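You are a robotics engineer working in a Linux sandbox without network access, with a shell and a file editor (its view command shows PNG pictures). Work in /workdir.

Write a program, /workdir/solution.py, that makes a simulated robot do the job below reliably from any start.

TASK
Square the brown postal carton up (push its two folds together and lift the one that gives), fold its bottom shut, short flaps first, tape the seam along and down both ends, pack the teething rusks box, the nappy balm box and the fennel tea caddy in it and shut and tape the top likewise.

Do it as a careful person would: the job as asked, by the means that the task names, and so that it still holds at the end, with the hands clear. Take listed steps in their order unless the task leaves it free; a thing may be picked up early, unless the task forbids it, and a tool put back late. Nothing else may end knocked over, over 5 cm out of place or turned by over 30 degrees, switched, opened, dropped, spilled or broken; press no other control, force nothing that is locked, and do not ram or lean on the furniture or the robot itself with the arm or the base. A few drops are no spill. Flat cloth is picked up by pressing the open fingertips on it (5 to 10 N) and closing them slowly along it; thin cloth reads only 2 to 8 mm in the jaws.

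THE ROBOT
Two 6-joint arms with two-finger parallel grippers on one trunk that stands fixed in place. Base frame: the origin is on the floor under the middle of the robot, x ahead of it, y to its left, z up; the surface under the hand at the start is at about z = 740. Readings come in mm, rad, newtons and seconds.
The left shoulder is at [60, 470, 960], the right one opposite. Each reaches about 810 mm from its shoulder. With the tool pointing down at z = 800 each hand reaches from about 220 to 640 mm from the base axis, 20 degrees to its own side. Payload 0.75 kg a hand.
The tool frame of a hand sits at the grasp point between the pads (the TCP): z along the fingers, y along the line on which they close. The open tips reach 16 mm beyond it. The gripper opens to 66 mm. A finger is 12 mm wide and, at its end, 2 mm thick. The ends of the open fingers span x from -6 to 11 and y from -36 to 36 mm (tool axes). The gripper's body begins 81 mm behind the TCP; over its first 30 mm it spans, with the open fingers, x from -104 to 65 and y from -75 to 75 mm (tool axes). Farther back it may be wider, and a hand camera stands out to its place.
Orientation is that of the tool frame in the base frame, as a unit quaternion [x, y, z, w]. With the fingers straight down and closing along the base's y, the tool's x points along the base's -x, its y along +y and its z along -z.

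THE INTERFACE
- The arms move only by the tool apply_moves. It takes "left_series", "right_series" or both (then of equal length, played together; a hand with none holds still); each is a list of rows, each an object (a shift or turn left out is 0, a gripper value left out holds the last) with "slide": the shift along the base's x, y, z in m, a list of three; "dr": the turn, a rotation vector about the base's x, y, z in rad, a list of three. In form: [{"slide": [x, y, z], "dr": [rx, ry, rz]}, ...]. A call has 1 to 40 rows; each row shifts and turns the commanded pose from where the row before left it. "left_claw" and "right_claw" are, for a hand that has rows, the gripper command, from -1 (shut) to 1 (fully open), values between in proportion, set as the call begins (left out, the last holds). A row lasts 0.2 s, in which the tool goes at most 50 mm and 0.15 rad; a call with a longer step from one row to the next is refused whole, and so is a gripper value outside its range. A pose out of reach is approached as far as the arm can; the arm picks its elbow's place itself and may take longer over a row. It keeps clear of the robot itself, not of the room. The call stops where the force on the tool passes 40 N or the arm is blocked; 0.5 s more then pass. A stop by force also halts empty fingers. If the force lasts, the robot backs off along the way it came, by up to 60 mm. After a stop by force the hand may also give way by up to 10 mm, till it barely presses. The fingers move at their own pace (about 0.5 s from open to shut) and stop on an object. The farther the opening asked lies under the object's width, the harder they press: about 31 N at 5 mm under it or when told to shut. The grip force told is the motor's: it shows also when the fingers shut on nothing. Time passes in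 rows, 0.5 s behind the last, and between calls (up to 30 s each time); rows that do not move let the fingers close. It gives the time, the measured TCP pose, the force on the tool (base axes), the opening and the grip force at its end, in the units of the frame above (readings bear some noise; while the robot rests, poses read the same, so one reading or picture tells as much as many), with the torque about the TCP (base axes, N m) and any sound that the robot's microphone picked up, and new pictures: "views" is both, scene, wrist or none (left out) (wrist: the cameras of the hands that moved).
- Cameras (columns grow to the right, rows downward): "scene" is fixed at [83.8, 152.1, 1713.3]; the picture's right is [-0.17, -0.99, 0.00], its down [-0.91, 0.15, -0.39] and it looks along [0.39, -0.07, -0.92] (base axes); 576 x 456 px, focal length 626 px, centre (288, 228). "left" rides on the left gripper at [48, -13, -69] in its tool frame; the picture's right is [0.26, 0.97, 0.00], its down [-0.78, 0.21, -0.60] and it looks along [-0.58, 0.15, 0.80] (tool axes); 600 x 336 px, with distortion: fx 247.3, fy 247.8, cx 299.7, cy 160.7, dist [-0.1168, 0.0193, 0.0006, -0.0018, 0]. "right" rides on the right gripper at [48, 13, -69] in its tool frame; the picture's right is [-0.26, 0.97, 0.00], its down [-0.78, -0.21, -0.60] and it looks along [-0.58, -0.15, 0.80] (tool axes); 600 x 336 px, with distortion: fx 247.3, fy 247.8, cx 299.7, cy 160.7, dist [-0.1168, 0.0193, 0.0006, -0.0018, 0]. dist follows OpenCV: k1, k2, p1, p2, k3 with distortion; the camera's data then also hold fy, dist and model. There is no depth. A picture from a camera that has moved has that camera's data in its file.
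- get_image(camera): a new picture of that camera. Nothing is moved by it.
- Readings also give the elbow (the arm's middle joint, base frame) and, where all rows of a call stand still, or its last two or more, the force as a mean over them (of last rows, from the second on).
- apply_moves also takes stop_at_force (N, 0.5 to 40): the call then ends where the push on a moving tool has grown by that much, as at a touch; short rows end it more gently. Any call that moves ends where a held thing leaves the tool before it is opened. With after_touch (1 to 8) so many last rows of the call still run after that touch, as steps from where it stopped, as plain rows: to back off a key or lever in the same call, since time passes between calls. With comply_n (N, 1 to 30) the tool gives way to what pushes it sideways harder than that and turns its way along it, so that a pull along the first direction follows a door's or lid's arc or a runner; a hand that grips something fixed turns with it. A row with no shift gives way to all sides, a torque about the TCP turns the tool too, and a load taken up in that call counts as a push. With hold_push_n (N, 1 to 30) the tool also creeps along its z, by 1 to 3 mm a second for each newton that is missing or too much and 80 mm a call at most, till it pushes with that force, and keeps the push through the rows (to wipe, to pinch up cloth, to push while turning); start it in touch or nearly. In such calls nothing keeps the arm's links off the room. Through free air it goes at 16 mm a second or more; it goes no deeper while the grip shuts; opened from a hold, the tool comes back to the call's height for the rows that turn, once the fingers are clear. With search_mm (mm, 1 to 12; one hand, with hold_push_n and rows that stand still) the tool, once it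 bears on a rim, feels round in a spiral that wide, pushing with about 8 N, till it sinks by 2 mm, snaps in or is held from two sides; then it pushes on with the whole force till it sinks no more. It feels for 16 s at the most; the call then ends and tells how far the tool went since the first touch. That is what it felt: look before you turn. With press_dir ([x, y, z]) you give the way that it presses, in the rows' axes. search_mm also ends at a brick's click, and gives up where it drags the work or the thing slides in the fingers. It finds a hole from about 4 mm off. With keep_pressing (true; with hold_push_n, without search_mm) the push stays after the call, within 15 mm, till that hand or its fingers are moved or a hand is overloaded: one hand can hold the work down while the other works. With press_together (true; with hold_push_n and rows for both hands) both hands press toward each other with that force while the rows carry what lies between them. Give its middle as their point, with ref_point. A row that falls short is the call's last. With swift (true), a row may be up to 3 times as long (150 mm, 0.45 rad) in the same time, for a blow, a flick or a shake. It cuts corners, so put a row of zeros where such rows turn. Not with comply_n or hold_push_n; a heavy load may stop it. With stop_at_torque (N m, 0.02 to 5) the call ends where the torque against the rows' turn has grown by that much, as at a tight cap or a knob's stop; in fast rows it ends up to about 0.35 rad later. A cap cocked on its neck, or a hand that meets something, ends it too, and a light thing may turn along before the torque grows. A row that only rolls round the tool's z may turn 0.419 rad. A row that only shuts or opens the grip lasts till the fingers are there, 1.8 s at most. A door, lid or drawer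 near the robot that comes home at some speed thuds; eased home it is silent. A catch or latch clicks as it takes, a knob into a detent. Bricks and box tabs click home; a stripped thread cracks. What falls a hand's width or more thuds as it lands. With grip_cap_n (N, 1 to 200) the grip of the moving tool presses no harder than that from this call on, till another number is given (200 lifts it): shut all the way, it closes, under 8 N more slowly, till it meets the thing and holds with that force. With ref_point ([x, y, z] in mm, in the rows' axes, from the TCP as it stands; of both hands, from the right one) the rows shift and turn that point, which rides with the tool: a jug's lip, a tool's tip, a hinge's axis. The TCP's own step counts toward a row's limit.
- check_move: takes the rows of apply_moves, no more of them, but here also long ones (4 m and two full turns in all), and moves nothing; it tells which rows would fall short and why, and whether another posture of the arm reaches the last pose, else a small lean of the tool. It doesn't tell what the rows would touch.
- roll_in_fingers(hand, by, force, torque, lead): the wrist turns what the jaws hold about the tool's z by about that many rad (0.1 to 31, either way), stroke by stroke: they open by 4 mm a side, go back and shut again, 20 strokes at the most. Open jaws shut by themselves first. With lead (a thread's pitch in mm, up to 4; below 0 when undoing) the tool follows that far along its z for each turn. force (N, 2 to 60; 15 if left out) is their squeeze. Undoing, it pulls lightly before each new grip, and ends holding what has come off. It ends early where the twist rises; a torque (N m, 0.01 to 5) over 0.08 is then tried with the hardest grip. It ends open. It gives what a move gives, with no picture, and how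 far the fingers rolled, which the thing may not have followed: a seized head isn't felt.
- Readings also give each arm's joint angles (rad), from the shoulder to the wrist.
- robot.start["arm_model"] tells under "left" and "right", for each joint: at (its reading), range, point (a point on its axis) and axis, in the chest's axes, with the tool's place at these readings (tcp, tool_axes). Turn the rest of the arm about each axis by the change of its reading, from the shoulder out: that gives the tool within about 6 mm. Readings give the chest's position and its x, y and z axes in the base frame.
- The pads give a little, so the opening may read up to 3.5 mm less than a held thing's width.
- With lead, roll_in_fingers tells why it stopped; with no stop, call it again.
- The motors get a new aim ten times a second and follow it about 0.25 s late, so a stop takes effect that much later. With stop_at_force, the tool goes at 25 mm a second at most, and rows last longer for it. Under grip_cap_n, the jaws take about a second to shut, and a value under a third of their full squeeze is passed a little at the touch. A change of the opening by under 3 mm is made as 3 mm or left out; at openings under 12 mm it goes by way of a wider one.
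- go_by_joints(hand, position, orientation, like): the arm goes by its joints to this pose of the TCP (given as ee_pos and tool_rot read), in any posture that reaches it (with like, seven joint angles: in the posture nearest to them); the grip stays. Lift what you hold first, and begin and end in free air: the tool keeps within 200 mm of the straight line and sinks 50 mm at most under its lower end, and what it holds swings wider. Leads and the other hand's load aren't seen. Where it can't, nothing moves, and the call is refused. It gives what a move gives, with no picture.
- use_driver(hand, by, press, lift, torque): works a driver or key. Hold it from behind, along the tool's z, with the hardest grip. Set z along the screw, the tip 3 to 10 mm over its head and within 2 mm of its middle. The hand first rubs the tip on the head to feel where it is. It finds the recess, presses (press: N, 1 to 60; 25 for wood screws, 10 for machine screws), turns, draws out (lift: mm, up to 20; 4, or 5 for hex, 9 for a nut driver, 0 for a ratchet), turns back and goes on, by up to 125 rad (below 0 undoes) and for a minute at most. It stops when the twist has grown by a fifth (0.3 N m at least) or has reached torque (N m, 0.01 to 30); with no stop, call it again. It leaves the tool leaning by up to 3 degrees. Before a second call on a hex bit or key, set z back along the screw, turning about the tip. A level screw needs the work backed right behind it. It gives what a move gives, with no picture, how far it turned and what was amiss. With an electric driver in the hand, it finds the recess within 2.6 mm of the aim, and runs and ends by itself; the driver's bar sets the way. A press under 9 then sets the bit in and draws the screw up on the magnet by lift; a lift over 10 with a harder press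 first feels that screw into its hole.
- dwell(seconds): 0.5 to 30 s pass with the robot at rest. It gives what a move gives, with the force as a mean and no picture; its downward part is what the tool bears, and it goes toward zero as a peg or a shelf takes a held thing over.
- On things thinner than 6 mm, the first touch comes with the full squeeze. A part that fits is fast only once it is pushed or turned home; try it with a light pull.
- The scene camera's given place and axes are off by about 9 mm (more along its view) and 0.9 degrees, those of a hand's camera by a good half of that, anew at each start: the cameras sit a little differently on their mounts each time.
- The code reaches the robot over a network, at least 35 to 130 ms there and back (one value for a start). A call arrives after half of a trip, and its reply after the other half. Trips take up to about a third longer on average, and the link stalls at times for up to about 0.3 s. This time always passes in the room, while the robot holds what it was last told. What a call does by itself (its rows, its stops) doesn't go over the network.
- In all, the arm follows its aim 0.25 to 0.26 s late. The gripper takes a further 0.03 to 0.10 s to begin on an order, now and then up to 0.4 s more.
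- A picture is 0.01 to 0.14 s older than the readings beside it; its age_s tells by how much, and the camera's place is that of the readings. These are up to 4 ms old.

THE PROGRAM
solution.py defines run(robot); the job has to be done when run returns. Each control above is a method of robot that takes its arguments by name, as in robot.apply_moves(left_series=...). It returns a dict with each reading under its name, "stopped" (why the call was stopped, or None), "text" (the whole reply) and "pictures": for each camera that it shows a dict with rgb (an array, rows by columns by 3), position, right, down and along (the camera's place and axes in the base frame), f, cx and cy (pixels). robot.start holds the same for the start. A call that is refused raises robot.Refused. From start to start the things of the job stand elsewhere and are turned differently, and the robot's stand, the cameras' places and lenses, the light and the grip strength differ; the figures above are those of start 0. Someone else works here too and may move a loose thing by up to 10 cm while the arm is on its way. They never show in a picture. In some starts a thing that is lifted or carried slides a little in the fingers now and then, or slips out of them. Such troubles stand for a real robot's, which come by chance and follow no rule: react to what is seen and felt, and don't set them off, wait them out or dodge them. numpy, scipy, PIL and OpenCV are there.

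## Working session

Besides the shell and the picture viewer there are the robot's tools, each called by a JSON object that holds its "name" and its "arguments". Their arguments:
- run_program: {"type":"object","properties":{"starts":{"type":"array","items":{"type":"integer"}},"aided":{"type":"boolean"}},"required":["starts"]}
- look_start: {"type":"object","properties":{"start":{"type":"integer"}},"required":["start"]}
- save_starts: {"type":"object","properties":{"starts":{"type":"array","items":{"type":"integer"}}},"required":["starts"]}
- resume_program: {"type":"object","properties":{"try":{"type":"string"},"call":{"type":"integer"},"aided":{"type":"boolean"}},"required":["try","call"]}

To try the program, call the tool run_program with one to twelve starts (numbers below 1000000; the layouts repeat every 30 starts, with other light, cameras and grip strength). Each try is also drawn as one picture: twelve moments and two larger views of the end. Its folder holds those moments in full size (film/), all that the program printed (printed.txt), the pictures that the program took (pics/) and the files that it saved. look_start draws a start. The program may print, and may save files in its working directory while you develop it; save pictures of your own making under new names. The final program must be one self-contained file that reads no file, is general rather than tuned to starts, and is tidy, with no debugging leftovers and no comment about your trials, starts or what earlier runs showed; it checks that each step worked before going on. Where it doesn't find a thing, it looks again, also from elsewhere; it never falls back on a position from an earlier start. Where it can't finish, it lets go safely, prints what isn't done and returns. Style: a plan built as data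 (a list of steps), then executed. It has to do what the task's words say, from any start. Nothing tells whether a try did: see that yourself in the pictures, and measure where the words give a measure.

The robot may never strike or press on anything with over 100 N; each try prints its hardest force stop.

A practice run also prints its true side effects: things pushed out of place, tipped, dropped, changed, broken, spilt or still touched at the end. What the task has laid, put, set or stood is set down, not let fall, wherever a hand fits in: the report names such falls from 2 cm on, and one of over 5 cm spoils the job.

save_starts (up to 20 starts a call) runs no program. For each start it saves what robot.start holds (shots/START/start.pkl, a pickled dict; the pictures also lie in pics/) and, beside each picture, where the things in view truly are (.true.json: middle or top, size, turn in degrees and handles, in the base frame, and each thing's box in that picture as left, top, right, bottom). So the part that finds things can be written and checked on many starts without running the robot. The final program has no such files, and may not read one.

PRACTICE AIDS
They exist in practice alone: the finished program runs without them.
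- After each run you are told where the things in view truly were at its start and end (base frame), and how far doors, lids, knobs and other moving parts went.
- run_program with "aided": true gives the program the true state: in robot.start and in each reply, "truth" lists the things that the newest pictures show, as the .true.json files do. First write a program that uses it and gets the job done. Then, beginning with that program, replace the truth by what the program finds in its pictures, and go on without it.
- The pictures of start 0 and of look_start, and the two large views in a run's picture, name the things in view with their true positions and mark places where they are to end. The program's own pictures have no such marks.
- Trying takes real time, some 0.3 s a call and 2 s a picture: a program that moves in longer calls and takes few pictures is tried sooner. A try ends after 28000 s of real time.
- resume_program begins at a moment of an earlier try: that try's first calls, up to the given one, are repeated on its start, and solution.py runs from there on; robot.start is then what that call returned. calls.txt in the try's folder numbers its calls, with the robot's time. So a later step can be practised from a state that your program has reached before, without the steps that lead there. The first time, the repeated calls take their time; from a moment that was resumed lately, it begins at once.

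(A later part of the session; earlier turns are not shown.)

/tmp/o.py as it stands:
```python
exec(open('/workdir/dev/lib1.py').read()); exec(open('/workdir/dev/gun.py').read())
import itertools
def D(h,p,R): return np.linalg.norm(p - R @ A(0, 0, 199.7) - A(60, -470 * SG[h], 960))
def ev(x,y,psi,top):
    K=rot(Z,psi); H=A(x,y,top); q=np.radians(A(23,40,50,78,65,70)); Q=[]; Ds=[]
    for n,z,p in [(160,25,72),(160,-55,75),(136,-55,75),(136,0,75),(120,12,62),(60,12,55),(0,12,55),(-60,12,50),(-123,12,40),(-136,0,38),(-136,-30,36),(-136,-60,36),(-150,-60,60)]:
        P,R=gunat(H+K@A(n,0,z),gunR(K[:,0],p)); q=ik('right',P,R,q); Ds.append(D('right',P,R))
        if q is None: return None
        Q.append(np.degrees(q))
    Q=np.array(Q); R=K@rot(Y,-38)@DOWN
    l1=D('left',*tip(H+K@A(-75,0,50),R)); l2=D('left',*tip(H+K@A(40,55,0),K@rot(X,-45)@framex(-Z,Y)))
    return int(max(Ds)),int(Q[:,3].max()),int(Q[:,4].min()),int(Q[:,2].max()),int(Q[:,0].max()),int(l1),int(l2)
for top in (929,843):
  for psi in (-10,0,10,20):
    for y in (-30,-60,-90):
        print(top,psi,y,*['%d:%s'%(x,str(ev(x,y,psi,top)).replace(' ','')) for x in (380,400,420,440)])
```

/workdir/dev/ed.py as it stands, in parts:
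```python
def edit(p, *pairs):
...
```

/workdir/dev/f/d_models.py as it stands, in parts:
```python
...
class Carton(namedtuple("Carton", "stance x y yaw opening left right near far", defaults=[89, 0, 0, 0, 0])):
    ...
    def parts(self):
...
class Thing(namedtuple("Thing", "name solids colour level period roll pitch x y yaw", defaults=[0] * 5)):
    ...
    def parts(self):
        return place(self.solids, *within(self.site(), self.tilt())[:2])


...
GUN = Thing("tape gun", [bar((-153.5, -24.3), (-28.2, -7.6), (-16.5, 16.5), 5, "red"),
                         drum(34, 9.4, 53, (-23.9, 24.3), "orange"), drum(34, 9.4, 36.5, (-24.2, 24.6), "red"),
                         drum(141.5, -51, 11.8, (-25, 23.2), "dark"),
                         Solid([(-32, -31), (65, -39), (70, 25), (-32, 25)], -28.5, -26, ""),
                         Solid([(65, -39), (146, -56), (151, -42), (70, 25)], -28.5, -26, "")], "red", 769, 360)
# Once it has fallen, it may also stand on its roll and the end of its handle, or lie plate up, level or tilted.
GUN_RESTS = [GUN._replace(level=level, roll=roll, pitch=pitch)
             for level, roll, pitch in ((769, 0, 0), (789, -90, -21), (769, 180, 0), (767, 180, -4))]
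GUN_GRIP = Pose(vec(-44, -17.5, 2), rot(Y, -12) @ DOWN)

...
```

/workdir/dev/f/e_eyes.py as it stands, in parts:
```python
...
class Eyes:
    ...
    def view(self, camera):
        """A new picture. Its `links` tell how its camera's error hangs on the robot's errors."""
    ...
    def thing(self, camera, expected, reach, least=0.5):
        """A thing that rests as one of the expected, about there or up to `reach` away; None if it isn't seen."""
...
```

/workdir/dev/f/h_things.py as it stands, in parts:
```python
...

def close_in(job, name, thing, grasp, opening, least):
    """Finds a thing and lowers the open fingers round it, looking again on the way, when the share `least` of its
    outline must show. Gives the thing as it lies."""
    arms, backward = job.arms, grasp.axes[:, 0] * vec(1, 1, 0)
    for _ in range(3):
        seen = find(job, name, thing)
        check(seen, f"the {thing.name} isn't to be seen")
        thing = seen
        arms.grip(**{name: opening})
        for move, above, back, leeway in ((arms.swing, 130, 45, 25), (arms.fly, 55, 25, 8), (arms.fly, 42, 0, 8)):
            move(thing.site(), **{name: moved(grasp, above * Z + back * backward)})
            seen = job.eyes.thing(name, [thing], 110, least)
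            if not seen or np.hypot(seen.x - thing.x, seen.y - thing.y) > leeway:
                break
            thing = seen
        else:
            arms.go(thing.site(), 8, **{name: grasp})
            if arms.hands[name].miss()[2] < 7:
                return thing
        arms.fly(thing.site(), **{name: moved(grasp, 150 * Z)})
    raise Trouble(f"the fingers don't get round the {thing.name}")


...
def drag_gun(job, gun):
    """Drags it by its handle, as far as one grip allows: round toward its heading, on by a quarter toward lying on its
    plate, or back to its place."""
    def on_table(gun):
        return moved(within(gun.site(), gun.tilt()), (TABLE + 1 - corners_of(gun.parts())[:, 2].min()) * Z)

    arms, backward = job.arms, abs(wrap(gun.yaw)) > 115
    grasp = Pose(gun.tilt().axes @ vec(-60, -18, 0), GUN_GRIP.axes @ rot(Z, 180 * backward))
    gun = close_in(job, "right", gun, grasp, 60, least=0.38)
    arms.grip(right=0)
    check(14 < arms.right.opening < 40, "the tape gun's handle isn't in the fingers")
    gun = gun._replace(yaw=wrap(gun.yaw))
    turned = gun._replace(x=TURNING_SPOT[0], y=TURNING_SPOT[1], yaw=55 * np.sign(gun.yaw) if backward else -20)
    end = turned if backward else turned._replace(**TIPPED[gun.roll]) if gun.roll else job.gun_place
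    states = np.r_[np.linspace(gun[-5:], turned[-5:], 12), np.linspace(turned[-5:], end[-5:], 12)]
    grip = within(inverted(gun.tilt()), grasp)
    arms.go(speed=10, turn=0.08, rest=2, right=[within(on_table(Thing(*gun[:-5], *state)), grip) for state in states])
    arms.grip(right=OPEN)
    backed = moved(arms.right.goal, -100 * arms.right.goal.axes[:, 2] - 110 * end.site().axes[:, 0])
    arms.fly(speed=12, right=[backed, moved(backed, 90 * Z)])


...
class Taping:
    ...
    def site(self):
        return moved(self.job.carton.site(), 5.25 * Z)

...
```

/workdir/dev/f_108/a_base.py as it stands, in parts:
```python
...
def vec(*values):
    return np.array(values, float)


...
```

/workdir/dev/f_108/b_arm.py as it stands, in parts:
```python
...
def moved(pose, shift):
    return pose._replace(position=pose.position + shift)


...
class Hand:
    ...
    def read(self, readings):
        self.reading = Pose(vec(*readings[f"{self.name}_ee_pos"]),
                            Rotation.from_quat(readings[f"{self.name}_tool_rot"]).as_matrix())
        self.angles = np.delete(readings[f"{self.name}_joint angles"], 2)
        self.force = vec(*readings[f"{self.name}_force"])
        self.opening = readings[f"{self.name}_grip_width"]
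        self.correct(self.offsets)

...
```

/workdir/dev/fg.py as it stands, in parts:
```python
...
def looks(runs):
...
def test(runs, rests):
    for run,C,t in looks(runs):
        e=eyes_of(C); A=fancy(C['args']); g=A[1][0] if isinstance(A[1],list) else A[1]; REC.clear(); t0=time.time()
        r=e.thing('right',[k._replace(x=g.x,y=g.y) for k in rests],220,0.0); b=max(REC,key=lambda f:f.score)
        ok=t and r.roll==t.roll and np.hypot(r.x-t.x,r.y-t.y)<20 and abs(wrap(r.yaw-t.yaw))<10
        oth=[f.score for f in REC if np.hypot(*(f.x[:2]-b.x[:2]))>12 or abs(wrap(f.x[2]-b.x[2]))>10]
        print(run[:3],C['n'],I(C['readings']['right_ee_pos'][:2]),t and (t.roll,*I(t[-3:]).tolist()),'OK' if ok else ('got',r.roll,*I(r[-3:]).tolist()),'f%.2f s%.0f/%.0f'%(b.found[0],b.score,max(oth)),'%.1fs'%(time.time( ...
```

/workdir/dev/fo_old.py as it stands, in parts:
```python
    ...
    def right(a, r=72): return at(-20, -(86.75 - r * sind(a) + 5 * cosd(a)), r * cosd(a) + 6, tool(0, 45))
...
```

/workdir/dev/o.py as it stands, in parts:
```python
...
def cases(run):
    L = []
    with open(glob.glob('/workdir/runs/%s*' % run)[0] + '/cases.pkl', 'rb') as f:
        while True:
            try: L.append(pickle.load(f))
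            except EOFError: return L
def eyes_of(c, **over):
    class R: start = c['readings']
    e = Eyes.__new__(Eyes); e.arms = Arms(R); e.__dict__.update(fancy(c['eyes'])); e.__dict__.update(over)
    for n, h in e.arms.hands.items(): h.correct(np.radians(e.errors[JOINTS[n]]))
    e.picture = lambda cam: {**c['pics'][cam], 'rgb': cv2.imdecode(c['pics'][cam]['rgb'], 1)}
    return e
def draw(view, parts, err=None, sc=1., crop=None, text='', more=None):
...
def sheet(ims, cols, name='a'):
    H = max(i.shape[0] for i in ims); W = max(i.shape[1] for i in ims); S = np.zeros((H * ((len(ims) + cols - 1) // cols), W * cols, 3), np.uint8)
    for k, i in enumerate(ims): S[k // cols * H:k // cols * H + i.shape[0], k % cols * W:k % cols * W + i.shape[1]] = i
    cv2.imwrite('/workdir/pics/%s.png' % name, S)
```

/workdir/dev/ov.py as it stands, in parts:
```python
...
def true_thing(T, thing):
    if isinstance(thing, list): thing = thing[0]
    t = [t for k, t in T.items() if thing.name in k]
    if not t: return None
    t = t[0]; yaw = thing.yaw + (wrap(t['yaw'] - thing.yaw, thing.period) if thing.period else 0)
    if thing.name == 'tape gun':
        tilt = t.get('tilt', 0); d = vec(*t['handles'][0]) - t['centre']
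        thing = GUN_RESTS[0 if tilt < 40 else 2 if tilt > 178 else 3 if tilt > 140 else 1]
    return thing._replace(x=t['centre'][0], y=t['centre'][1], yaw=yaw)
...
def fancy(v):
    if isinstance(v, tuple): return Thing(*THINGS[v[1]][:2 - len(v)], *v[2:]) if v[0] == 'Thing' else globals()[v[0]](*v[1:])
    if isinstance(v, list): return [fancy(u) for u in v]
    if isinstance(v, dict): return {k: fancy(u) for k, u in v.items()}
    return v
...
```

{"name": "resume_program", "arguments": {"try": "runs/108_start158", "call": 151, "aided": true}}

```text
start 158: the program ran to its end; ended at 555 s after 98 calls; force stops 0; side effects: parcel back bottom is still touched; parcel front bottom is still touched; picture: runs/116_start158/film.png
truly, at the start (base frame, mm): brown postal carton middle [434.0, 19.0, 742.0], turned -74.0 degrees; teething rusks box middle [552.0, 276.0, 779.0], turned -96.0 degrees; brown postal carton inside top [391.0, 6.0, 828.0], turned -74.0 degrees; nappy balm box middle [378.0, 293.0, 761.0], turned -92.0 degrees; fennel tea caddy middle [465.0, 284.0, 780.0], turned -96.0 degrees; brown postal carton back bottom flap middle [392.0, -171.0, 752.0], turned to 0.0 degrees (shut 90.0, open 0.0); brown postal carton front bottom flap middle [344.0, -8.0, 742.0], turned to 0.0 degrees (shut 90.0, open 0.0); brown postal carton left bottom flap middle [338.0, 27.0, 749.0], turned to 0.0 degrees (shut 90.0, open 0.0); cream goods tray middle [467.0, 284.0, 747.0], turned -96.0 degrees; brown postal carton back wall middle [482.0, -144.0, 752.0], turned to 178.0 degrees (shut 90.0, open 0.0); brown postal carton left wall middle [424.0, 52.0, 749.0], turned to 2.0 degrees (shut 90.0, open 0.0); brown postal carton back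 top flap middle [572.0, -118.0, 752.0], turned to 0.0 degrees (shut 90.0, open 0.0); brown postal carton front top flap middle [524.0, 45.0, 742.0], turned to 0.0 degrees (shut 90.0, open 0.0); brown postal carton left top flap middle [510.0, 78.0, 749.0], turned to 0.0 degrees (shut 90.0, open 0.0); red tape gun middle [405.0, -388.0, 769.0], turned 32.0 degrees; postal carton leaflet middle [758.0, -88.0, 873.0], turned -80.0 degrees
truly, at the end (base frame, mm): brown postal carton middle [371.0, 12.0, 876.0], turned -169.0 degrees; teething rusks box middle [552.0, 276.0, 779.0], turned -96.0 degrees; brown postal carton inside top [388.0, -73.0, 921.0], turned -169.0 degrees; nappy balm box middle [378.0, 293.0, 761.0], turned -92.0 degrees; fennel tea caddy middle [465.0, 284.0, 780.0], turned -96.0 degrees; brown postal carton right bottom flap middle [307.0, -90.0, 919.0], turned to 96.0 degrees (shut 90.0, open 0.0); brown postal carton right wall middle [265.0, -97.0, 876.0], turned to 87.8 degrees (shut 90.0, open 0.0); brown postal carton front bottom flap middle [379.0, -30.0, 927.0], turned to 90.4 degrees (shut 90.0, open 0.0); brown postal carton back bottom flap middle [390.0, -117.0, 927.0], turned to 90.4 degrees (shut 90.0, open 0.0); brown postal carton back wall middle [398.0, -159.0, 876.0], turned to 92.2 degrees (shut 90.0, open 0.0); brown postal carton left bottom flap middle [462.0, -57.0, 918.0], turned to 96.7 degrees (shut 90.0, open 0.0); brown postal carton right top flap middle [265.0, -96.0, 786.0], turned to 0.0 degrees (shut 90.0, open 0.0); brown postal carton front top flap middle [371.0, 12.0, 783.0], turned to 0.1 degrees (shut 90.0, open 0.0); brown postal carton back top flap middle [398.0, -159.0, 783.0], turned to 0.8 degrees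 (shut 90.0, open 0.0); brown postal carton left wall middle [504.0, -51.0, 876.0], turned to 87.8 degrees (shut 90.0, open 0.0); red tape gun middle [611.0, -334.0, 789.0], turned -178.0 degrees
truly, parts that move: brown postal carton back bottom flap turns from 90 (shut) to 0 (open) degrees: 0 at the start, 0 to 90.4 on the way, 90.4 at the end; brown postal carton front bottom flap turns from 90 (shut) to 0 (open) degrees: 0 at the start, 0 to 90.4 on the way, 90.4 at the end; brown postal carton left bottom flap turns from 90 (shut) to 0 (open) degrees: 0 at the start, 0 to 96.7 on the way, 96.7 at the end; brown postal carton back wall turns from 90 (shut) to 0 (open) degrees: 178 at the start, 92.2 to 178 on the way, 92.2 at the end; brown postal carton left wall turns from 90 (shut) to 0 (open) degrees: 2 at the start, 2 to 87.8 on the way, 87.8 at the end; brown postal carton back top flap turns from 90 (shut) to 0 (open) degrees: 0 at the start, 0 to 1.1 on the way, 0.8 at the end; brown postal carton front top flap turns from 90 (shut) to 0 (open) degrees: 0 at the start, -0.1 to 0.2 on the way, 0.1 at the end; brown postal carton left top flap turns from 90 (shut) to 0 (open) degrees: 0 at the start, 0 to 0 on the way, -0 at the end
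```

```bash
cd /workdir; dev/G 116
```

```text
166 HEARD thud
DROPPED
171 [605 -299 159] err [-5.6 -3.3 -6.8] roll 0 0 (0, 769.0, 769.0)
179 [452 -390 159] err [-5.2 0.2 0.2] roll 0 0 (0, 769.0, 769.0)
198 [445 -401 55] err [0.1 4.2 -0.5] roll 0 0 (0, 769.0, 769.0)
217 [404 -389 32] err [0.5 1.5 0.3] roll 0 0 (0, 769.0, 769.0)
DROPPED
(7 unseen) TROUBLE the isn't to be seen
FAILED SystemError('halt') [('run', 2144), ('run', 1951), ('succeeds', 1934), ('action', 2120)]
```

```bash
cd /workdir; cat dev/o.py; cat dev/fg.py; tail -12 runs/116*/log.txt | cut -c1-150; sed -n '/^def search/,/^def /p' dev/f/c_see.py
```

```text
# offline replay of recorded looks
import glob, sys, os
CFG = dict(truth='', dump=0)
for f in sorted(glob.glob('/workdir/dev/f/*.py')) + ['/workdir/dev/ov.py']: exec(compile(open(f).read(), f, 'exec'))
Eyes.carton, Eyes.thing, Hand.aims, Eyes.colour_at = _carton, _thing, _aims, _col
if _held: Eyes.held_gun = _held
def cases(run):
    L = []
    with open(glob.glob('/workdir/runs/%s*' % run)[0] + '/cases.pkl', 'rb') as f:
        while True:
            try: L.append(pickle.load(f))
            except EOFError: return L
def eyes_of(c, **over):
    class R: start = c['readings']
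    e = Eyes.__new__(Eyes); e.arms = Arms(R); e.__dict__.update(fancy(c['eyes'])); e.__dict__.update(over)
    for n, h in e.arms.hands.items(): h.correct(np.radians(e.errors[JOINTS[n]]))
    e.picture = lambda cam: {**c['pics'][cam], 'rgb': cv2.imdecode(c['pics'][cam]['rgb'], 1)}
    return e
def draw(view, parts, err=None, sc=1., crop=None, text='', more=None):
    im = cv2.resize(view.rgb[..., ::-1], None, fx=sc, fy=sc, interpolation=cv2.INTER_CUBIC if sc > 1 else cv2.INTER_AREA); px = np.zeros((0, 2))
    for P, colr in ((more, (0, 0, 255)), (parts, None)):
        if not P: continue
        ends, share, n, col = outline(view, P, err, 3)
        px = (view.project(points_on(P, ends, share), err) + .5) * sc - .5
        for p, e in zip(px, col): cv2.circle(im, tuple(np.round(p * 16).astype(int).tolist()), 8, colr or ((0, 255, 0) if e else (255, 255, 0)), -1, cv2.LINE_AA, 4)
    if crop:
        c = np.clip((px.max(0) + px.min(0)) / 2 if len(px) else 0 * view.size, vec(*crop) / 2, vec(*im.shape[1::-1]) - vec(*crop) / 2).astype(int); im = im[c[1] - crop[1] // 2:c[1] + crop[1] // 2, c[0] - crop[0] // 2:c[0] + crop[0] // 2].copy()
    cv2.putText(im, str(text), (3, 12), 0, .45, (0, 255, 255), 1); return im
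def sheet(ims, cols, name='a'):
    H = max(i.shape[0] for i in ims); W = max(i.shape[1] for i in ims); S = np.zeros((H * ((len(ims) + cols - 1) // cols), W * cols, 3), np.uint8)
    for k, i in enumerate(ims): S[k // cols * H:k // cols * H + i.shape[0], k % cols * W:k % cols * W + i.shape[1]] = i
    cv2.imwrite('/workdir/pics/%s.png' % name, S)
# offline: fallen gun looks
exec(open('/workdir/dev/o.py').read())
import time
REC=[]; _fit=fit
def fit(v,m,g,c,s=None):
    f=_fit(v,m,g,c,s); REC.append(f); return f
def looks(runs):
    for run in runs:
        seen=set()
        for C in cases(run):
            if C['kind']!='thing' or C['args'][0]!='right' or C['args'][2]<200: continue
            t=true_thing(C['T'],GUN); p=tuple(np.round(vec(*C['readings']['right_ee_pos'])/30))
            key=(p,t and (round(t.x/5),round(t.y/5)))
            if key in seen: continue
            seen.add(key); yield run,C,t
def test(runs, rests):
    for run,C,t in looks(runs):
        e=eyes_of(C); A=fancy(C['args']); g=A[1][0] if isinstance(A[1],list) else A[1]; REC.clear(); t0=time.time()
        r=e.thing('right',[k._replace(x=g.x,y=g.y) for k in rests],220,0.0); b=max(REC,key=lambda f:f.score)
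        ok=t and r.roll==t.roll and np.hypot(r.x-t.x,r.y-t.y)<20 and abs(wrap(r.yaw-t.yaw))<10
        oth=[f.score for f in REC if np.hypot(*(f.x[:2]-b.x[:2]))>12 or abs(wrap(f.x[2]-b.x[2]))>10]
        print(run[:3],C['n'],I(C['readings']['right_ee_pos'][:2]),t and (t.roll,*I(t[-3:]).tolist()),'OK' if ok else ('got',r.roll,*I(r[-3:]).tolist()),'f%.2f s%.0f/%.0f'%(b.found[0],b.score,max(oth)),'%.1fs'%(time.time()-t0))
227 tape gun [404 -389 32] err [-1.2 0.8 0.7]
DROPPED
===== 12 tidy_gun call 234 t518
237 tape gun [611 -334 -178] UNSEEN roll -90 None (90, 789.0, 772.0)
239 tape gun [611 -334 -178] UNSEEN roll -90 None (90, 789.0, 772.0)
241 tape gun [611 -334 -178] UNSEEN roll -90 None (90, 789.0, 772.0)
243 tape gun [611 -334 -178] UNSEEN roll -90 None (90, 789.0, 772.0)
245 tape gun [611 -334 -178] UNSEEN roll -90 None (90, 789.0, 772.0)
247 tape gun UNSEEN roll None None None
249 tape gun [611 -334 -178] UNSEEN roll -90 None (90, 789.0, 772.0)
TROUBLE the tape gun isn't to be seen
FAILED SystemError('halt') [('run', 2144), ('run', 1951), ('succeeds', 1934), ('action', 2120)]
def search(view, thing, colour, reach, turns):
    """The thing, shifted by up to `reach` and turned by one of `turns` to where its colour fits the picture best."""
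    corners = corners_of([part for part in thing.parts() if part.solid.colour == colour])
    middle = vec(thing.x, thing.y, corners[:, 2].mean())
    radius = 1.3 * np.linalg.norm(corners - middle, axis=1).max()
    step = radius / 24
    offsets = step * np.arange(-24 - int(reach / step), 25 + int(reach / step))
    plane = middle + np.stack(np.meshgrid(offsets, offsets, [0], indexing="ij"), -1).reshape(-1, 3)
    rays = (plane - view.eye) / np.linalg.norm(plane - view.eye, axis=1)[:, None]
    pixels, shape = view.project(plane), (len(offsets), -1)
    seen = (view.inside(pixels) & (cast(view.blind, view.eye, rays)[1] < 0)).reshape(shape).astype(np.float32)
    like = seen * view.read(view.likeness(colour), pixels.reshape(*shape, 2))
    central = rays[np.abs(plane - middle).max(1) < 24.5 * step]

    def mean(mask):
        total, count = (cv2.matchTemplate(image, mask, cv2.TM_CCORR) for image in (like, seen))
        return total / (count + 0.15 * mask.sum() + 1e-6)

    finds = []
    for turn in turns:
        turned = thing._replace(yaw=thing.yaw + turn)
        parts = turned.parts()
        coloured = vec(*[part.solid.colour == colour for part in parts], False)
        mask = coloured[cast(parts, view.eye, central)[1]].reshape(49, 49).astype(np.float32)
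        score = mean(mask) - mean(cv2.dilate(mask, np.ones((7, 7))) - mask)
        shift = offsets[24 + np.array(np.unravel_index(score.argmax(), score.shape))]
        finds.append((score.max(), turned._replace(x=thing.x + shift[0], y=thing.y + shift[1])))
    return max(finds, key=lambda find: find[0])[1]
```

```bash
cd /workdir; cat > /tmp/t.py <<'E'
exec(open('/workdir/dev/fg.py').read())
test(['116'], GUN_RESTS)
ims=[]
for run,C,t in looks(['116']):
    if C['n']<237 or not t: continue
    e=eyes_of(C); v=e.view('right'); ims.append(draw(v,t.parts(),text=C['n']))
sheet(ims[:6],2)
E
python3 /tmp/t.py
```

```text
116 154 [ 294 -342] (0, 405, -388, 32) OK f0.94 s15/5 2.5s
116 171 [ 295 -341] (0, 605, -299, 159) OK f0.66 s3/2 2.3s
116 179 [ 295 -340] (0, 452, -390, 159) OK f0.85 s11/5 2.6s
116 198 [ 296 -344] (0, 445, -401, 55) OK f0.91 s12/5 2.8s
116 237 [ 294 -341] (-90, 611, -334, -178) ('got', 180, 455, -187, 0) f0.00 s-4/-5 2.7s
116 239 [ 383 -379] (-90, 611, -334, -178) ('got', 0, 647, -165, 122) f0.15 s-1/-1 2.6s
116 241 [ 255 -445] (-90, 611, -334, -178) ('got', 180, 555, -322, 10) f0.32 s-2/-3 2.7s
116 243 [ 353 -221] (-90, 611, -334, -178) ('got', -90, 705, -35, 103) f0.23 s-2/-4 2.5s
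116 245 [ 472 -299] (-90, 611, -334, -178) ('got', 0, 746, -144, 101) f0.37 s-2/-4 2.7s
116 247 [ 472 -470] None ('got', 0, 679, -317, 10) f0.44 s-1/-2 2.4s
116 249 [ 234 -555] (-90, 611, -334, -178) ('got', -90, 395, -338, -90) f0.00 s-1/-4 2.5s
```

View /workdir/pics/a.png

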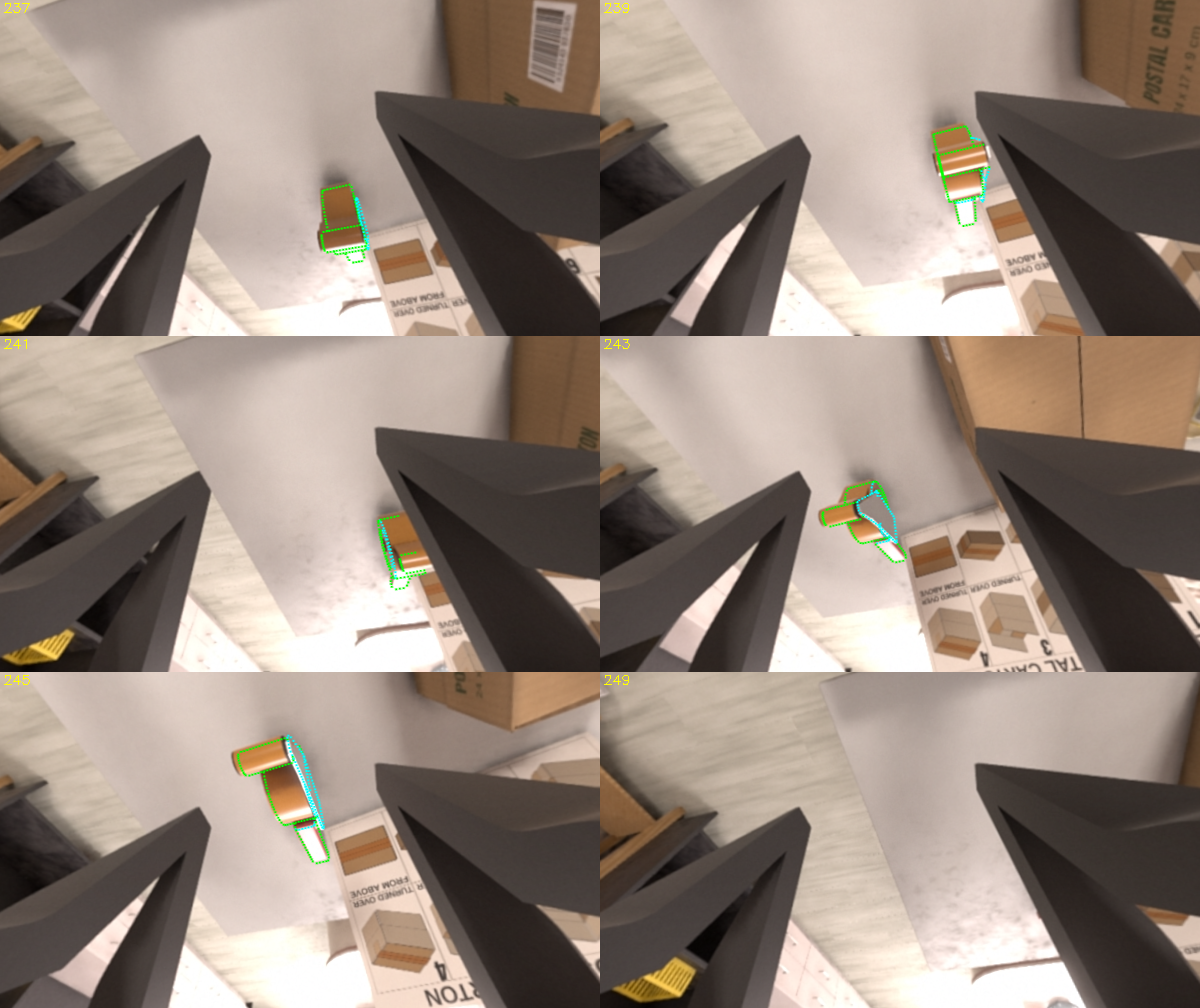

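```bash
cd /workdir; cat > /tmp/t.py <<'E'
exec(open('/workdir/dev/fg.py').read())
R=list(GUN_RESTS); R[1]=R[1]._replace(colour='orange')
test(['116','113','112','111'], R)
E
ls runs | tail -9; python3 /tmp/t.py 2>&1 | grep -v "(0, 40[45]"
```

```text
108_start163
109_start158
110_start158
111_start158
112_start158
113_start158
114_start158
115_start158
116_start158
116 171 [ 295 -341] (0, 605, -299, 159) OK f0.66 s3/2 2.8s
116 179 [ 295 -340] (0, 452, -390, 159) OK f0.85 s11/5 2.8s
116 198 [ 296 -344] (0, 445, -401, 55) OK f0.91 s12/5 2.9s
116 237 [ 294 -341] (-90, 611, -334, -178) ('got', 180, 455, -187, 0) f0.00 s-4/-6 2.6s
116 239 [ 383 -379] (-90, 611, -334, -178) ('got', 0, 647, -165, 122) f0.15 s-1/-2 2.8s
116 241 [ 255 -445] (-90, 611, -334, -178) ('got', -90, 558, -316, -159) f0.33 s-2/-2 2.6s
116 243 [ 353 -221] (-90, 611, -334, -178) ('got', 0, 704, -73, 91) f0.19 s-4/-5 2.8s
116 245 [ 472 -299] (-90, 611, -334, -178) OK f0.70 s2/-2 2.7s
116 247 [ 472 -470] None ('got', 0, 679, -317, 10) f0.44 s-1/-2 2.7s
116 249 [ 234 -555] (-90, 611, -334, -178) ('got', 180, 404, -338, -80) f0.00 s-3/-6 2.7s
113 171 [ 294 -341] (-90, 399, -433, -173) OK f0.77 s1/-7 2.7s
113 176 [ 386 -383] (-90, 399, -433, -173) ('got', -90, 371, -438, -175) f0.66 s-2/-4 2.8s
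113 192 [ 294 -342] (-90, 440, -400, -55) OK f0.79 s7/-7 2.8s
113 211 [ 294 -342] (0, 437, -447, 7) OK f0.94 s12/4 2.8s
113 250 [ 295 -341] (-90, 465, -387, -160) ('got', 180, 484, -436, -125) f0.19 s-7/-8 2.9s
113 327 [ 294 -341] (0, 492, -315, -179) OK f0.85 s8/1 3.0s
113 334 [ 294 -340] (0, 446, -388, -178) OK f0.82 s10/3 2.9s
113 391 [ 296 -341] None ('got', 180, 634, -533, -159) f0.18 s-4/-5 2.9s
113 393 [ 381 -384] (180, 739, -521, -164) OK f0.52 s-1/-4 2.2s
113 395 [ 255 -443] None ('got', 180, 602, -237, 169) f0.22 s-1/-1 2.2s
113 397 [ 350 -215] None ('got', 0, 703, -34, 91) f0.13 s-2/-4 2.6s
113 399 [ 472 -303] None ('got', 0, 726, -515, 179) f0.38 s-2/-4 2.7s
113 401 [ 471 -469] None ('got', 180, 733, -527, -165) f0.71 s2/-5 2.7s
113 409 [ 330 -358] (180, 568, -469, 175) OK f0.74 s-0/-8 2.6s
113 416 [ 295 -341] (180, 451, -402, 174) OK f0.72 s1/-8 2.6s
113 454 [ 293 -342] (-90, 393, -309, 39) ('got', 180, 469, -272, 81) f0.38 s-3/-3 2.7s
113 456 [ 381 -381] (-90, 393, -309, 39) ('got', 180, 331, -203, 139) f0.48 s-1/-2 2.6s
113 458 [ 254 -443] (-90, 393, -309, 39) ('got', 180, 593, -228, 170) f0.00 s-1/-1 2.9s
113 460 [ 351 -217] (-90, 393, -309, 39) ('got', 180, 413, -373, 62) f0.32 s-4/-5 2.8s
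113 462 [ 469 -298] (-90, 393, -309, 39) ('got', 180, 777, -146, 98) f0.48 s-2/-3 2.7s
113 466 [ 230 -553] (-90, 393, -309, 39) ('got', 180, 387, -338, -80) f0.00 s-4/-4 2.8s
112 171 [ 294 -341] (180, 345, -478, 174) OK f0.73 s-1/-5 2.8s
112 186 [ 299 -334] (180, 345, -478, 174) OK f0.73 s1/-6 2.7s
112 233 [ 298 -338] (180, 345, -478, 174) OK f0.73 s-0/-6 2.9s
112 260 [ 317 -338] (180, 345, -478, 174) OK f0.78 s3/-2 2.6s
111 171 [ 295 -341] (-90, 631, -368, -178) ('got', 180, 430, -186, 0) f0.00 s-4/-5 2.7s
111 173 [ 384 -383] (-90, 631, -368, -178) ('got', 0, 647, -177, 119) f0.07 s-2/-2 2.8s
111 175 [ 255 -443] (-90, 631, -368, -178) ('got', 0, 594, -244, 161) f0.33 s-0/-4 2.6s
111 177 [ 353 -219] (-90, 631, -368, -178) ('got', 180, 623, -424, -138) f0.19 s-4/-5 2.7s
111 180 [ 297 -342] (-90, 631, -368, -178) ('got', 180, 439, -194, -2) f0.00 s-4/-4 3.0s
111 184 [ 254 -443] (-90, 631, -368, -178) ('got', 0, 594, -245, 160) f0.29 s-1/-1 2.6s
111 216 [ 255 -444] None ('got', 0, 602, -244, 161) f0.29 s-1/-1 2.8s
111 218 [ 350 -217] None ('got', 0, 304, -186, -170) f0.00 s-3/-4 2.7s
```

```bash
cd /workdir; cat > /tmp/t.py <<'E'
exec(open('/workdir/dev/fg.py').read())
R=list(GUN_RESTS)+[GUN_RESTS[1]._replace(colour='orange')]
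test(['116','115','113','111'], R)
E
python3 /tmp/t.py 2>&1 | grep -v "(0, 40[45]" | grep -E "OK|f0.[5-9]"
```

```text
116 171 [ 295 -341] (0, 605, -299, 159) OK f0.66 s3/2 3.2s
116 179 [ 295 -340] (0, 452, -390, 159) OK f0.85 s11/5 3.3s
116 198 [ 296 -344] (0, 445, -401, 55) OK f0.91 s12/5 3.6s
116 245 [ 472 -299] (-90, 611, -334, -178) OK f0.70 s2/-2 2.8s
115 173 [ 384 -383] (0, 684, -330, 161) OK f0.71 s3/1 2.8s
115 181 [ 294 -341] (0, 449, -399, 161) OK f0.84 s10/4 3.0s
115 200 [ 295 -343] (0, 440, -401, 55) OK f0.93 s12/5 3.1s
115 239 [ 295 -340] (180, 604, -484, -139) OK f0.63 s-2/-5 3.0s
115 247 [ 296 -341] (180, 452, -403, -141) OK f0.76 s4/-6 3.1s
115 274 [ 295 -338] (180, 446, -405, -56) OK f0.86 s6/-4 3.5s
113 171 [ 294 -341] (-90, 399, -433, -173) OK f0.77 s1/-7 3.3s
113 176 [ 386 -383] (-90, 399, -433, -173) OK f0.90 s5/-2 3.3s
113 192 [ 294 -342] (-90, 440, -400, -55) OK f0.79 s8/-7 2.8s
113 211 [ 294 -342] (0, 437, -447, 7) OK f0.94 s12/4 2.8s
113 250 [ 295 -341] (-90, 465, -387, -160) OK f0.64 s-1/-7 3.3s
113 327 [ 294 -341] (0, 492, -315, -179) OK f0.85 s8/1 3.4s
113 334 [ 294 -340] (0, 446, -388, -178) OK f0.82 s10/3 3.3s
113 393 [ 381 -384] (180, 739, -521, -164) OK f0.52 s-1/-4 3.2s
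113 401 [ 471 -469] None ('got', 180, 733, -527, -165) f0.71 s2/-5 3.2s
113 409 [ 330 -358] (180, 568, -469, 175) OK f0.74 s-0/-8 3.1s
113 416 [ 295 -341] (180, 451, -402, 174) OK f0.72 s1/-8 3.1s
111 177 [ 353 -219] (-90, 631, -368, -178) OK f0.82 s2/-4 2.2s
111 218 [ 350 -217] None ('got', -90, 625, -372, -179) f0.80 s2/-3 2.4s
```

```bash
cd /workdir; cat > /tmp/e.py <<'E'
exec(open('dev/ed.py').read())
edit('d_models.py', ('# Once it has fallen', 'GUN_GRIP ='), '''# Once it has fallen, it may also stand on its roll and the end of its handle, where glare can hide the handle's
# colour, or lie plate up, level or tilted.
GUN_RESTS = [GUN._replace(colour=colour, level=level, roll=roll, pitch=pitch) for colour, level, roll, pitch in (
    ("red", 769, 0, 0), ("red", 789, -90, -21), ("orange", 789, -90, -21), ("red", 769, 180, 0), ("red", 767, 180, -4))]
''')
edit('dev/ov.py', "2 if tilt > 178 else 3 if tilt > 140 else 1]", "3 if tilt > 178 else 4 if tilt > 140 else 1]")
E
python3 /tmp/e.py; dev/B from=108_start158:9 drops=7 seed=5 halt=1
```

```text
resume /workdir/runs/108_start158 call 151
```

{"name": "resume_program", "arguments": {"try": "runs/108_start158", "call": 151, "aided": true}}

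```text
start 158: the program ran to its end; ended at 474 s after 64 calls; force stops 0; side effects: parcel back bottom is still touched; parcel front bottom is still touched; picture: runs/117_start158/film.png
truly, at the start (base frame, mm): brown postal carton middle [434.0, 19.0, 742.0], turned -74.0 degrees; teething rusks box middle [552.0, 276.0, 779.0], turned -96.0 degrees; brown postal carton inside top [391.0, 6.0, 828.0], turned -74.0 degrees; nappy balm box middle [378.0, 293.0, 761.0], turned -92.0 degrees; fennel tea caddy middle [465.0, 284.0, 780.0], turned -96.0 degrees; brown postal carton back bottom flap middle [392.0, -171.0, 752.0], turned to 0.0 degrees (shut 90.0, open 0.0); brown postal carton front bottom flap middle [344.0, -8.0, 742.0], turned to 0.0 degrees (shut 90.0, open 0.0); brown postal carton left bottom flap middle [338.0, 27.0, 749.0], turned to 0.0 degrees (shut 90.0, open 0.0); cream goods tray middle [467.0, 284.0, 747.0], turned -96.0 degrees; brown postal carton back wall middle [482.0, -144.0, 752.0], turned to 178.0 degrees (shut 90.0, open 0.0); brown postal carton left wall middle [424.0, 52.0, 749.0], turned to 2.0 degrees (shut 90.0, open 0.0); brown postal carton back top flap middle [572.0, -118.0, 752.0], turned to 0.0 degrees (shut 90.0, open 0.0); brown postal carton front top flap middle [524.0, 45.0, 742.0], turned to 0.0 degrees (shut 90.0, open 0.0); brown postal carton left top flap middle [510.0, 78.0, 749.0], turned to 0.0 degrees (shut 90.0, open 0.0); red tape gun middle [405.0, -388.0, 769.0], turned 32.0 degrees; postal carton leaflet middle [758.0, -88.0, 873.0], turned -80.0 degrees
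truly, at the end (base frame, mm): brown postal carton middle [367.0, 32.0, 876.0], turned -167.0 degrees; teething rusks box middle [552.0, 276.0, 779.0], turned -96.0 degrees; brown postal carton inside top [386.0, -52.0, 921.0], turned -167.0 degrees; nappy balm box middle [378.0, 293.0, 761.0], turned -92.0 degrees; fennel tea caddy middle [465.0, 284.0, 780.0], turned -96.0 degrees; brown postal carton right bottom flap middle [305.0, -72.0, 916.0], turned to 99.2 degrees (shut 90.0, open 0.0); brown postal carton right wall middle [263.0, -80.0, 876.0], turned to 87.7 degrees (shut 90.0, open 0.0); brown postal carton back bottom flap middle [389.0, -96.0, 928.0], turned to 88.2 degrees (shut 90.0, open 0.0); brown postal carton front bottom flap middle [376.0, -10.0, 928.0], turned to 88.9 degrees (shut 90.0, open 0.0); brown postal carton back wall middle [398.0, -139.0, 876.0], turned to 92.3 degrees (shut 90.0, open 0.0); brown postal carton left bottom flap middle [459.0, -34.0, 918.0], turned to 96.5 degrees (shut 90.0, open 0.0); brown postal carton back top flap middle [398.0, -141.0, 783.0], turned to -2.2 degrees (shut 90.0, open 0.0); brown postal carton right top flap middle [263.0, -80.0, 786.0], turned to 0.0 degrees (shut 90.0, open 0.0); red tape gun middle [446.0, -404.0, 767.0], turned -55.0 degrees; brown postal carton front top flap middle [368.0, 26.0, 782.0], turned to 7.4 degrees (shut 90.0, open 0.0); brown postal carton left wall middle [501.0, -27.0, 876.0], turned to 87.7 degrees (shut 90.0, open 0.0)
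truly, parts that move: brown postal carton back bottom flap turns from 90 (shut) to 0 (open) degrees: 0 at the start, 0 to 90.4 on the way, 88.2 at the end; brown postal carton front bottom flap turns from 90 (shut) to 0 (open) degrees: 0 at the start, 0 to 90.4 on the way, 88.9 at the end; brown postal carton left bottom flap turns from 90 (shut) to 0 (open) degrees: 0 at the start, 0 to 96.7 on the way, 96.5 at the end; brown postal carton back wall turns from 90 (shut) to 0 (open) degrees: 178 at the start, 92.2 to 178 on the way, 92.3 at the end; brown postal carton left wall turns from 90 (shut) to 0 (open) degrees: 2 at the start, 2 to 87.8 on the way, 87.7 at the end; brown postal carton back top flap turns from 90 (shut) to 0 (open) degrees: 0 at the start, -2.2 to 1.1 on the way, -2.2 at the end; brown postal carton front top flap turns from 90 (shut) to 0 (open) degrees: 0 at the start, 0 to 7.4 on the way, 7.4 at the end; brown postal carton left top flap turns from 90 (shut) to 0 (open) degrees: 0 at the start, 0 to 0 on the way, 0 at the end
```

```bash
cd /workdir; dev/G 117
```

```text
DROPPED
(1 unseen) 173 [565 -591 -159] err [-8.4 -1.4 0.1] roll 180 180 (176, 767.0, 761.0)
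181 [454 -405 -161] err [-6.8 -1.4 0.4] roll 180 180 (180, 769.0, 768.0)
215 STOP stopped in row 15 (right hand): the arm was blocked (hand on something outside); the comma
TROUBLE stopped in row 15 (right hand): the arm was blocked (hand on something outside); the commanded pose is now the m
FAILED SystemError('halt') [('run', 2145), ('run', 1952), ('succeeds', 1935), ('action', 2121)]
```

```bash
cd /workdir; tail -22 runs/117*/log.txt | cut -c1-150; tail -12 runs/117*/moves.txt
```

```text
154 tape gun [405 -388 32] err [0.2 3. 0.2]
157 tape gun [405 -388 32] err [-0.2 1.7 0.4]
159 tape gun [405 -388 32] err [-0.9 1.6 0.4]
161 tape gun [405 -388 32] err [-1.1 1.7 0.4]
DROPPED
===== 10 tidy_gun call 168 t373
171 tape gun [565 -591 -159] UNSEEN roll 180 None (176, 767.0, 761.0)
173 tape gun [565 -591 -159] err [-8.4 -1.4 0.1] roll 180 180 (176, 767.0, 761.0)
181 tape gun [454 -405 -161] err [-6.8 -1.4 0.4] roll 180 180 (180, 769.0, 768.0)
184 tape gun [454 -405 -161] err [-6.1 -1.3 0.3]
187 tape gun [454 -405 -161] err [-3.9 -1.3 0.1]
189 tape gun [454 -405 -161] err [4.2 0.3 0.5]
193 tape gun [454 -405 -161] err [-6. -1.4 0.2]
196 tape gun [454 -405 -161] err [-3.7 -1.6 0.1]
198 tape gun [454 -405 -161] err [4.4 0.2 0.5]
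202 tape gun [454 -405 -161] err [-5. -1.5 0.1]
205 tape gun [454 -405 -161] err [-3. -1.6 0.1]
207 tape gun [454 -405 -161] err [4.7 0.1 0.5]
209 tape gun [454 -405 -161] err [5.3 1.7 -0.2]
215 STOP stopped in row 15 (right hand): the arm was blocked (hand on something outside); the comma
TROUBLE stopped in row 15 (right hand): the arm was blocked (hand on something outside); the commanded pose is now the measured one
FAILED SystemError('halt') [('run', 2145), ('run', 1952), ('succeeds', 1935), ('action', 2121)]
197 r [485 -414 807] e[-1.3 -0.9 -1.2] 0.2 F[-10 -2 2] w59.9
199 r [509 -405 903] e[-1.2 -0. -0.6] 0.6 F[2 -1 -5] w59.9
200 r [510 -405 905] e[-0.1 0.2 1.5] 0.3 F[1 0 -4] w65.9
201 r [291 -339 985] e[1.1 1. 1.1] 0.5 F[8 4 2] w65.9
203 r [290 -339 985] e[0.3 1.1 0.7] 0.2 F[7 5 3] w59.9
204 r [466 -421 884] e[-0.5 -1.3 0.4] 0.2 F[-12 -2 -1] w59.9
206 r [486 -414 809] e[-1. -0.7 0.4] 0.3 F[-11 -2 2] w59.9
208 r [519 -402 796] e[0.7 1.4 0.8] 0.2 F[-14 -2 1] w59.9
210 r [517 -400 752] e[-1.9 1.7 -1. ] 0.7 F[-4 0 4] w59.9
211 r [518 -400 752] e[-1. 1.6 -1.6] 0.4 F[-7 -1 4] w21.6
213 r [424 -344 751] e[1.7 -1. 0.6] 0.7 F[7 4 -6] w21.6
214 r [424 -342 751] e[1.8 0.9 1.1] 1.1 F[3 2 -5] w65.9
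```

View /workdir/runs/117_start158/film.png

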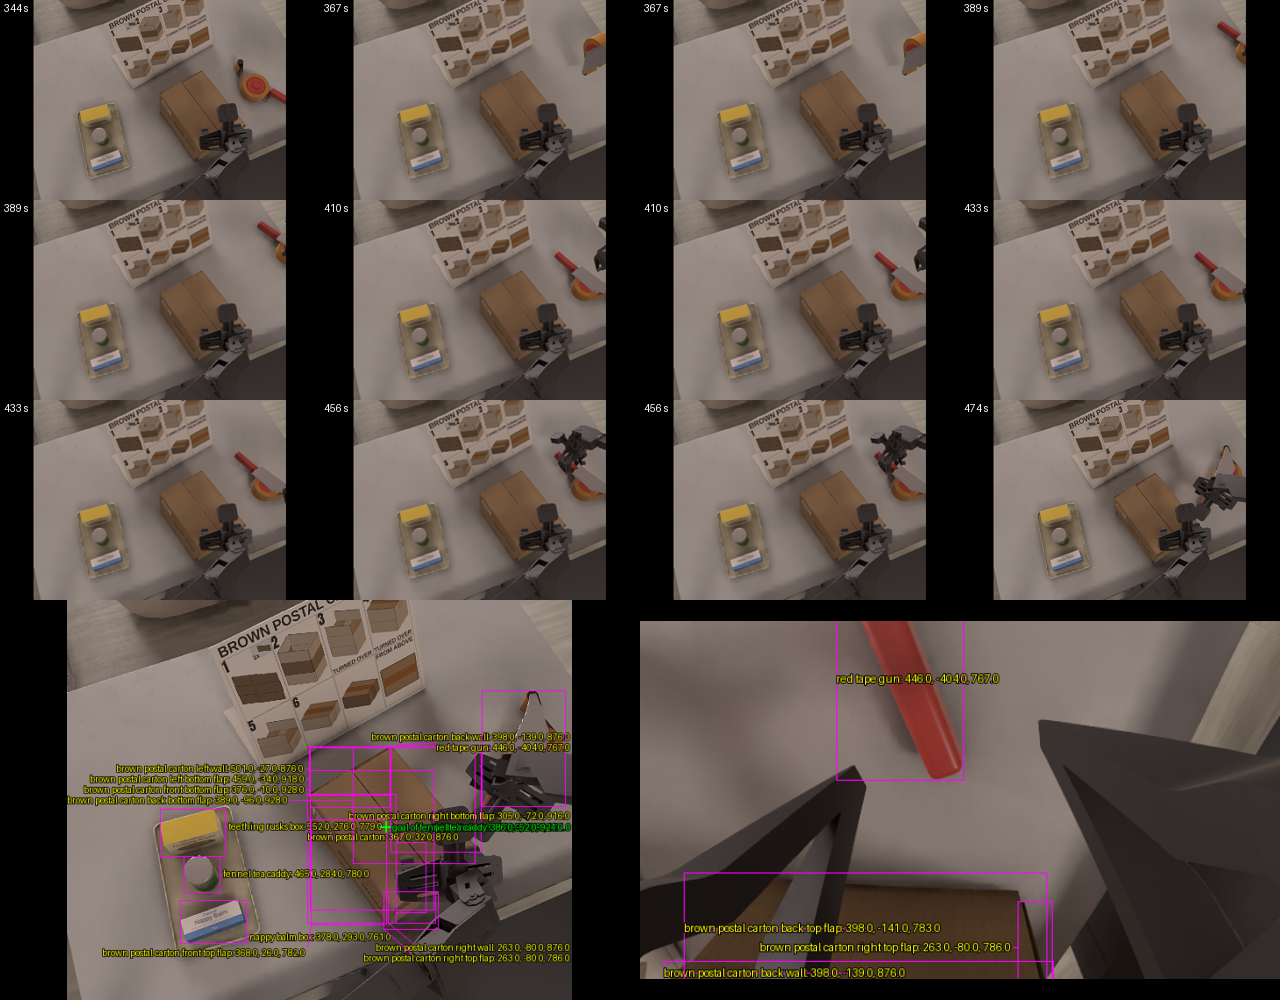

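```bash
cd /workdir; cat > /tmp/t.py <<'E'
exec(open('/workdir/dev/o.py').read())
for run,ns in (('117',(184,187,189,209)),('115',(277,280,282,284))):
  for C in cases(run):
    if C['kind']=='thing' and C['n'] in ns:
        A=fancy(C['args']); t=true_thing(C['T'],GUN); out=[]
        for lv,p in ((769,0),(768,-2),(767,-4)):
            e=eyes_of(C); r=e.thing('right',[A[1][0]._replace(level=lv,pitch=p)],110,0.3); out.append(vec(*r[-3:])-vec(*t[-3:]))
        print(C['n'],A[1][0].pitch,*out)
E
python3 /tmp/t.py
```

```text
184 0 [-6.1 -1.3  0.3] [-7.1 -1.9 -0.6] [-7.3 -2.6 -1.6]
187 0 [-3.9 -1.3  0.1] [-4.4 -1.6 -0. ] [-5.  -1.9 -0.2]
189 0 [4.2 0.3 0.5] [3.7 0.1 0.2] [ 4.7  0.3 -0. ]
209 0 [ 5.3  1.7 -0.2] [ 3.6  0.6 -0.4] [ 3.2  0.2 -0.5]
277 -4 [-1.7 -5.   2.1] [-1.3 -4.9  1.3] [-0.5 -3.6  0.6]
280 -4 [ 0.6 -2.2 -0.6] [ 0.5 -2.3 -0.4] [ 0.7 -2.8 -0.1]
282 -4 [ 0.2 -1.6 -1.1] [ 0.6 -2.2 -0.5] [ 0.5 -1.2  0.2]
284 -4 [ 0.7 -0.6 -1.3] [ 0.9 -1.2 -0.6] [ 0.7 -0.7  0.1]
```

```bash
cd /workdir; cat > /tmp/e.py <<'E'
exec(open('dev/ed.py').read())
edit('d_models.py', ('# Once it has fallen', 'GUN_GRIP ='), '''# Once it has fallen, it may also lie plate up, or stand on its roll and the end of its handle. Glare can then hide the
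# handle's colour.
GUN_RESTS = [GUN, GUN._replace(level=768, roll=180, pitch=-2),
             *(GUN._replace(colour=colour, level=789, roll=-90, pitch=-21) for colour in ("red", "orange"))]
''')
edit('dev/ov.py', "3 if tilt > 178 else 4 if tilt > 140 else 1]", "1 if tilt > 140 else 2]")
edit('h_things.py', ('def close_in', '    arms, backward = job.arms, grasp'), '''def close_in(job, name, thing, grasp, opening, least, leeway=8):
    """Finds a thing and lowers the open fingers round it. At the looks on the way the share `least` of its outline must
    show, and it must keep its place within `leeway`. Gives the thing as it lies."""
''', "for move, above, back, leeway in ((arms.swing, 130, 45, 25), (arms.fly, 55, 25, 8), (arms.fly, 42, 0, 8)):", "for move, above, back, more in ((arms.swing, 130, 45, 17), (arms.fly, 55, 25, 0), (arms.fly, 42, 0, 0)):",
"seen.y - thing.y) > leeway:", "seen.y - thing.y) > leeway + more:",
"grasp, 60, least=0.38)", "grasp, 60, least=0.38, leeway=14)",
"    backed = moved(arms.right.goal, -100 * arms.right.goal.axes[:, 2] - 110 * end.site().axes[:, 0])\n", '''    # Level fingers bear the handle until they are drawn off its end.
    pointing = arms.right.goal.axes[:, 2]
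    backed = moved(arms.right.goal, -100 * pointing - 110 * (1 + pointing[2]) * end.site().axes[:, 0])
''')
E
python3 /tmp/e.py; dev/B from=108_start158:9 drops=7 seed=5 halt=1
```

```text
resume /workdir/runs/108_start158 call 151
```

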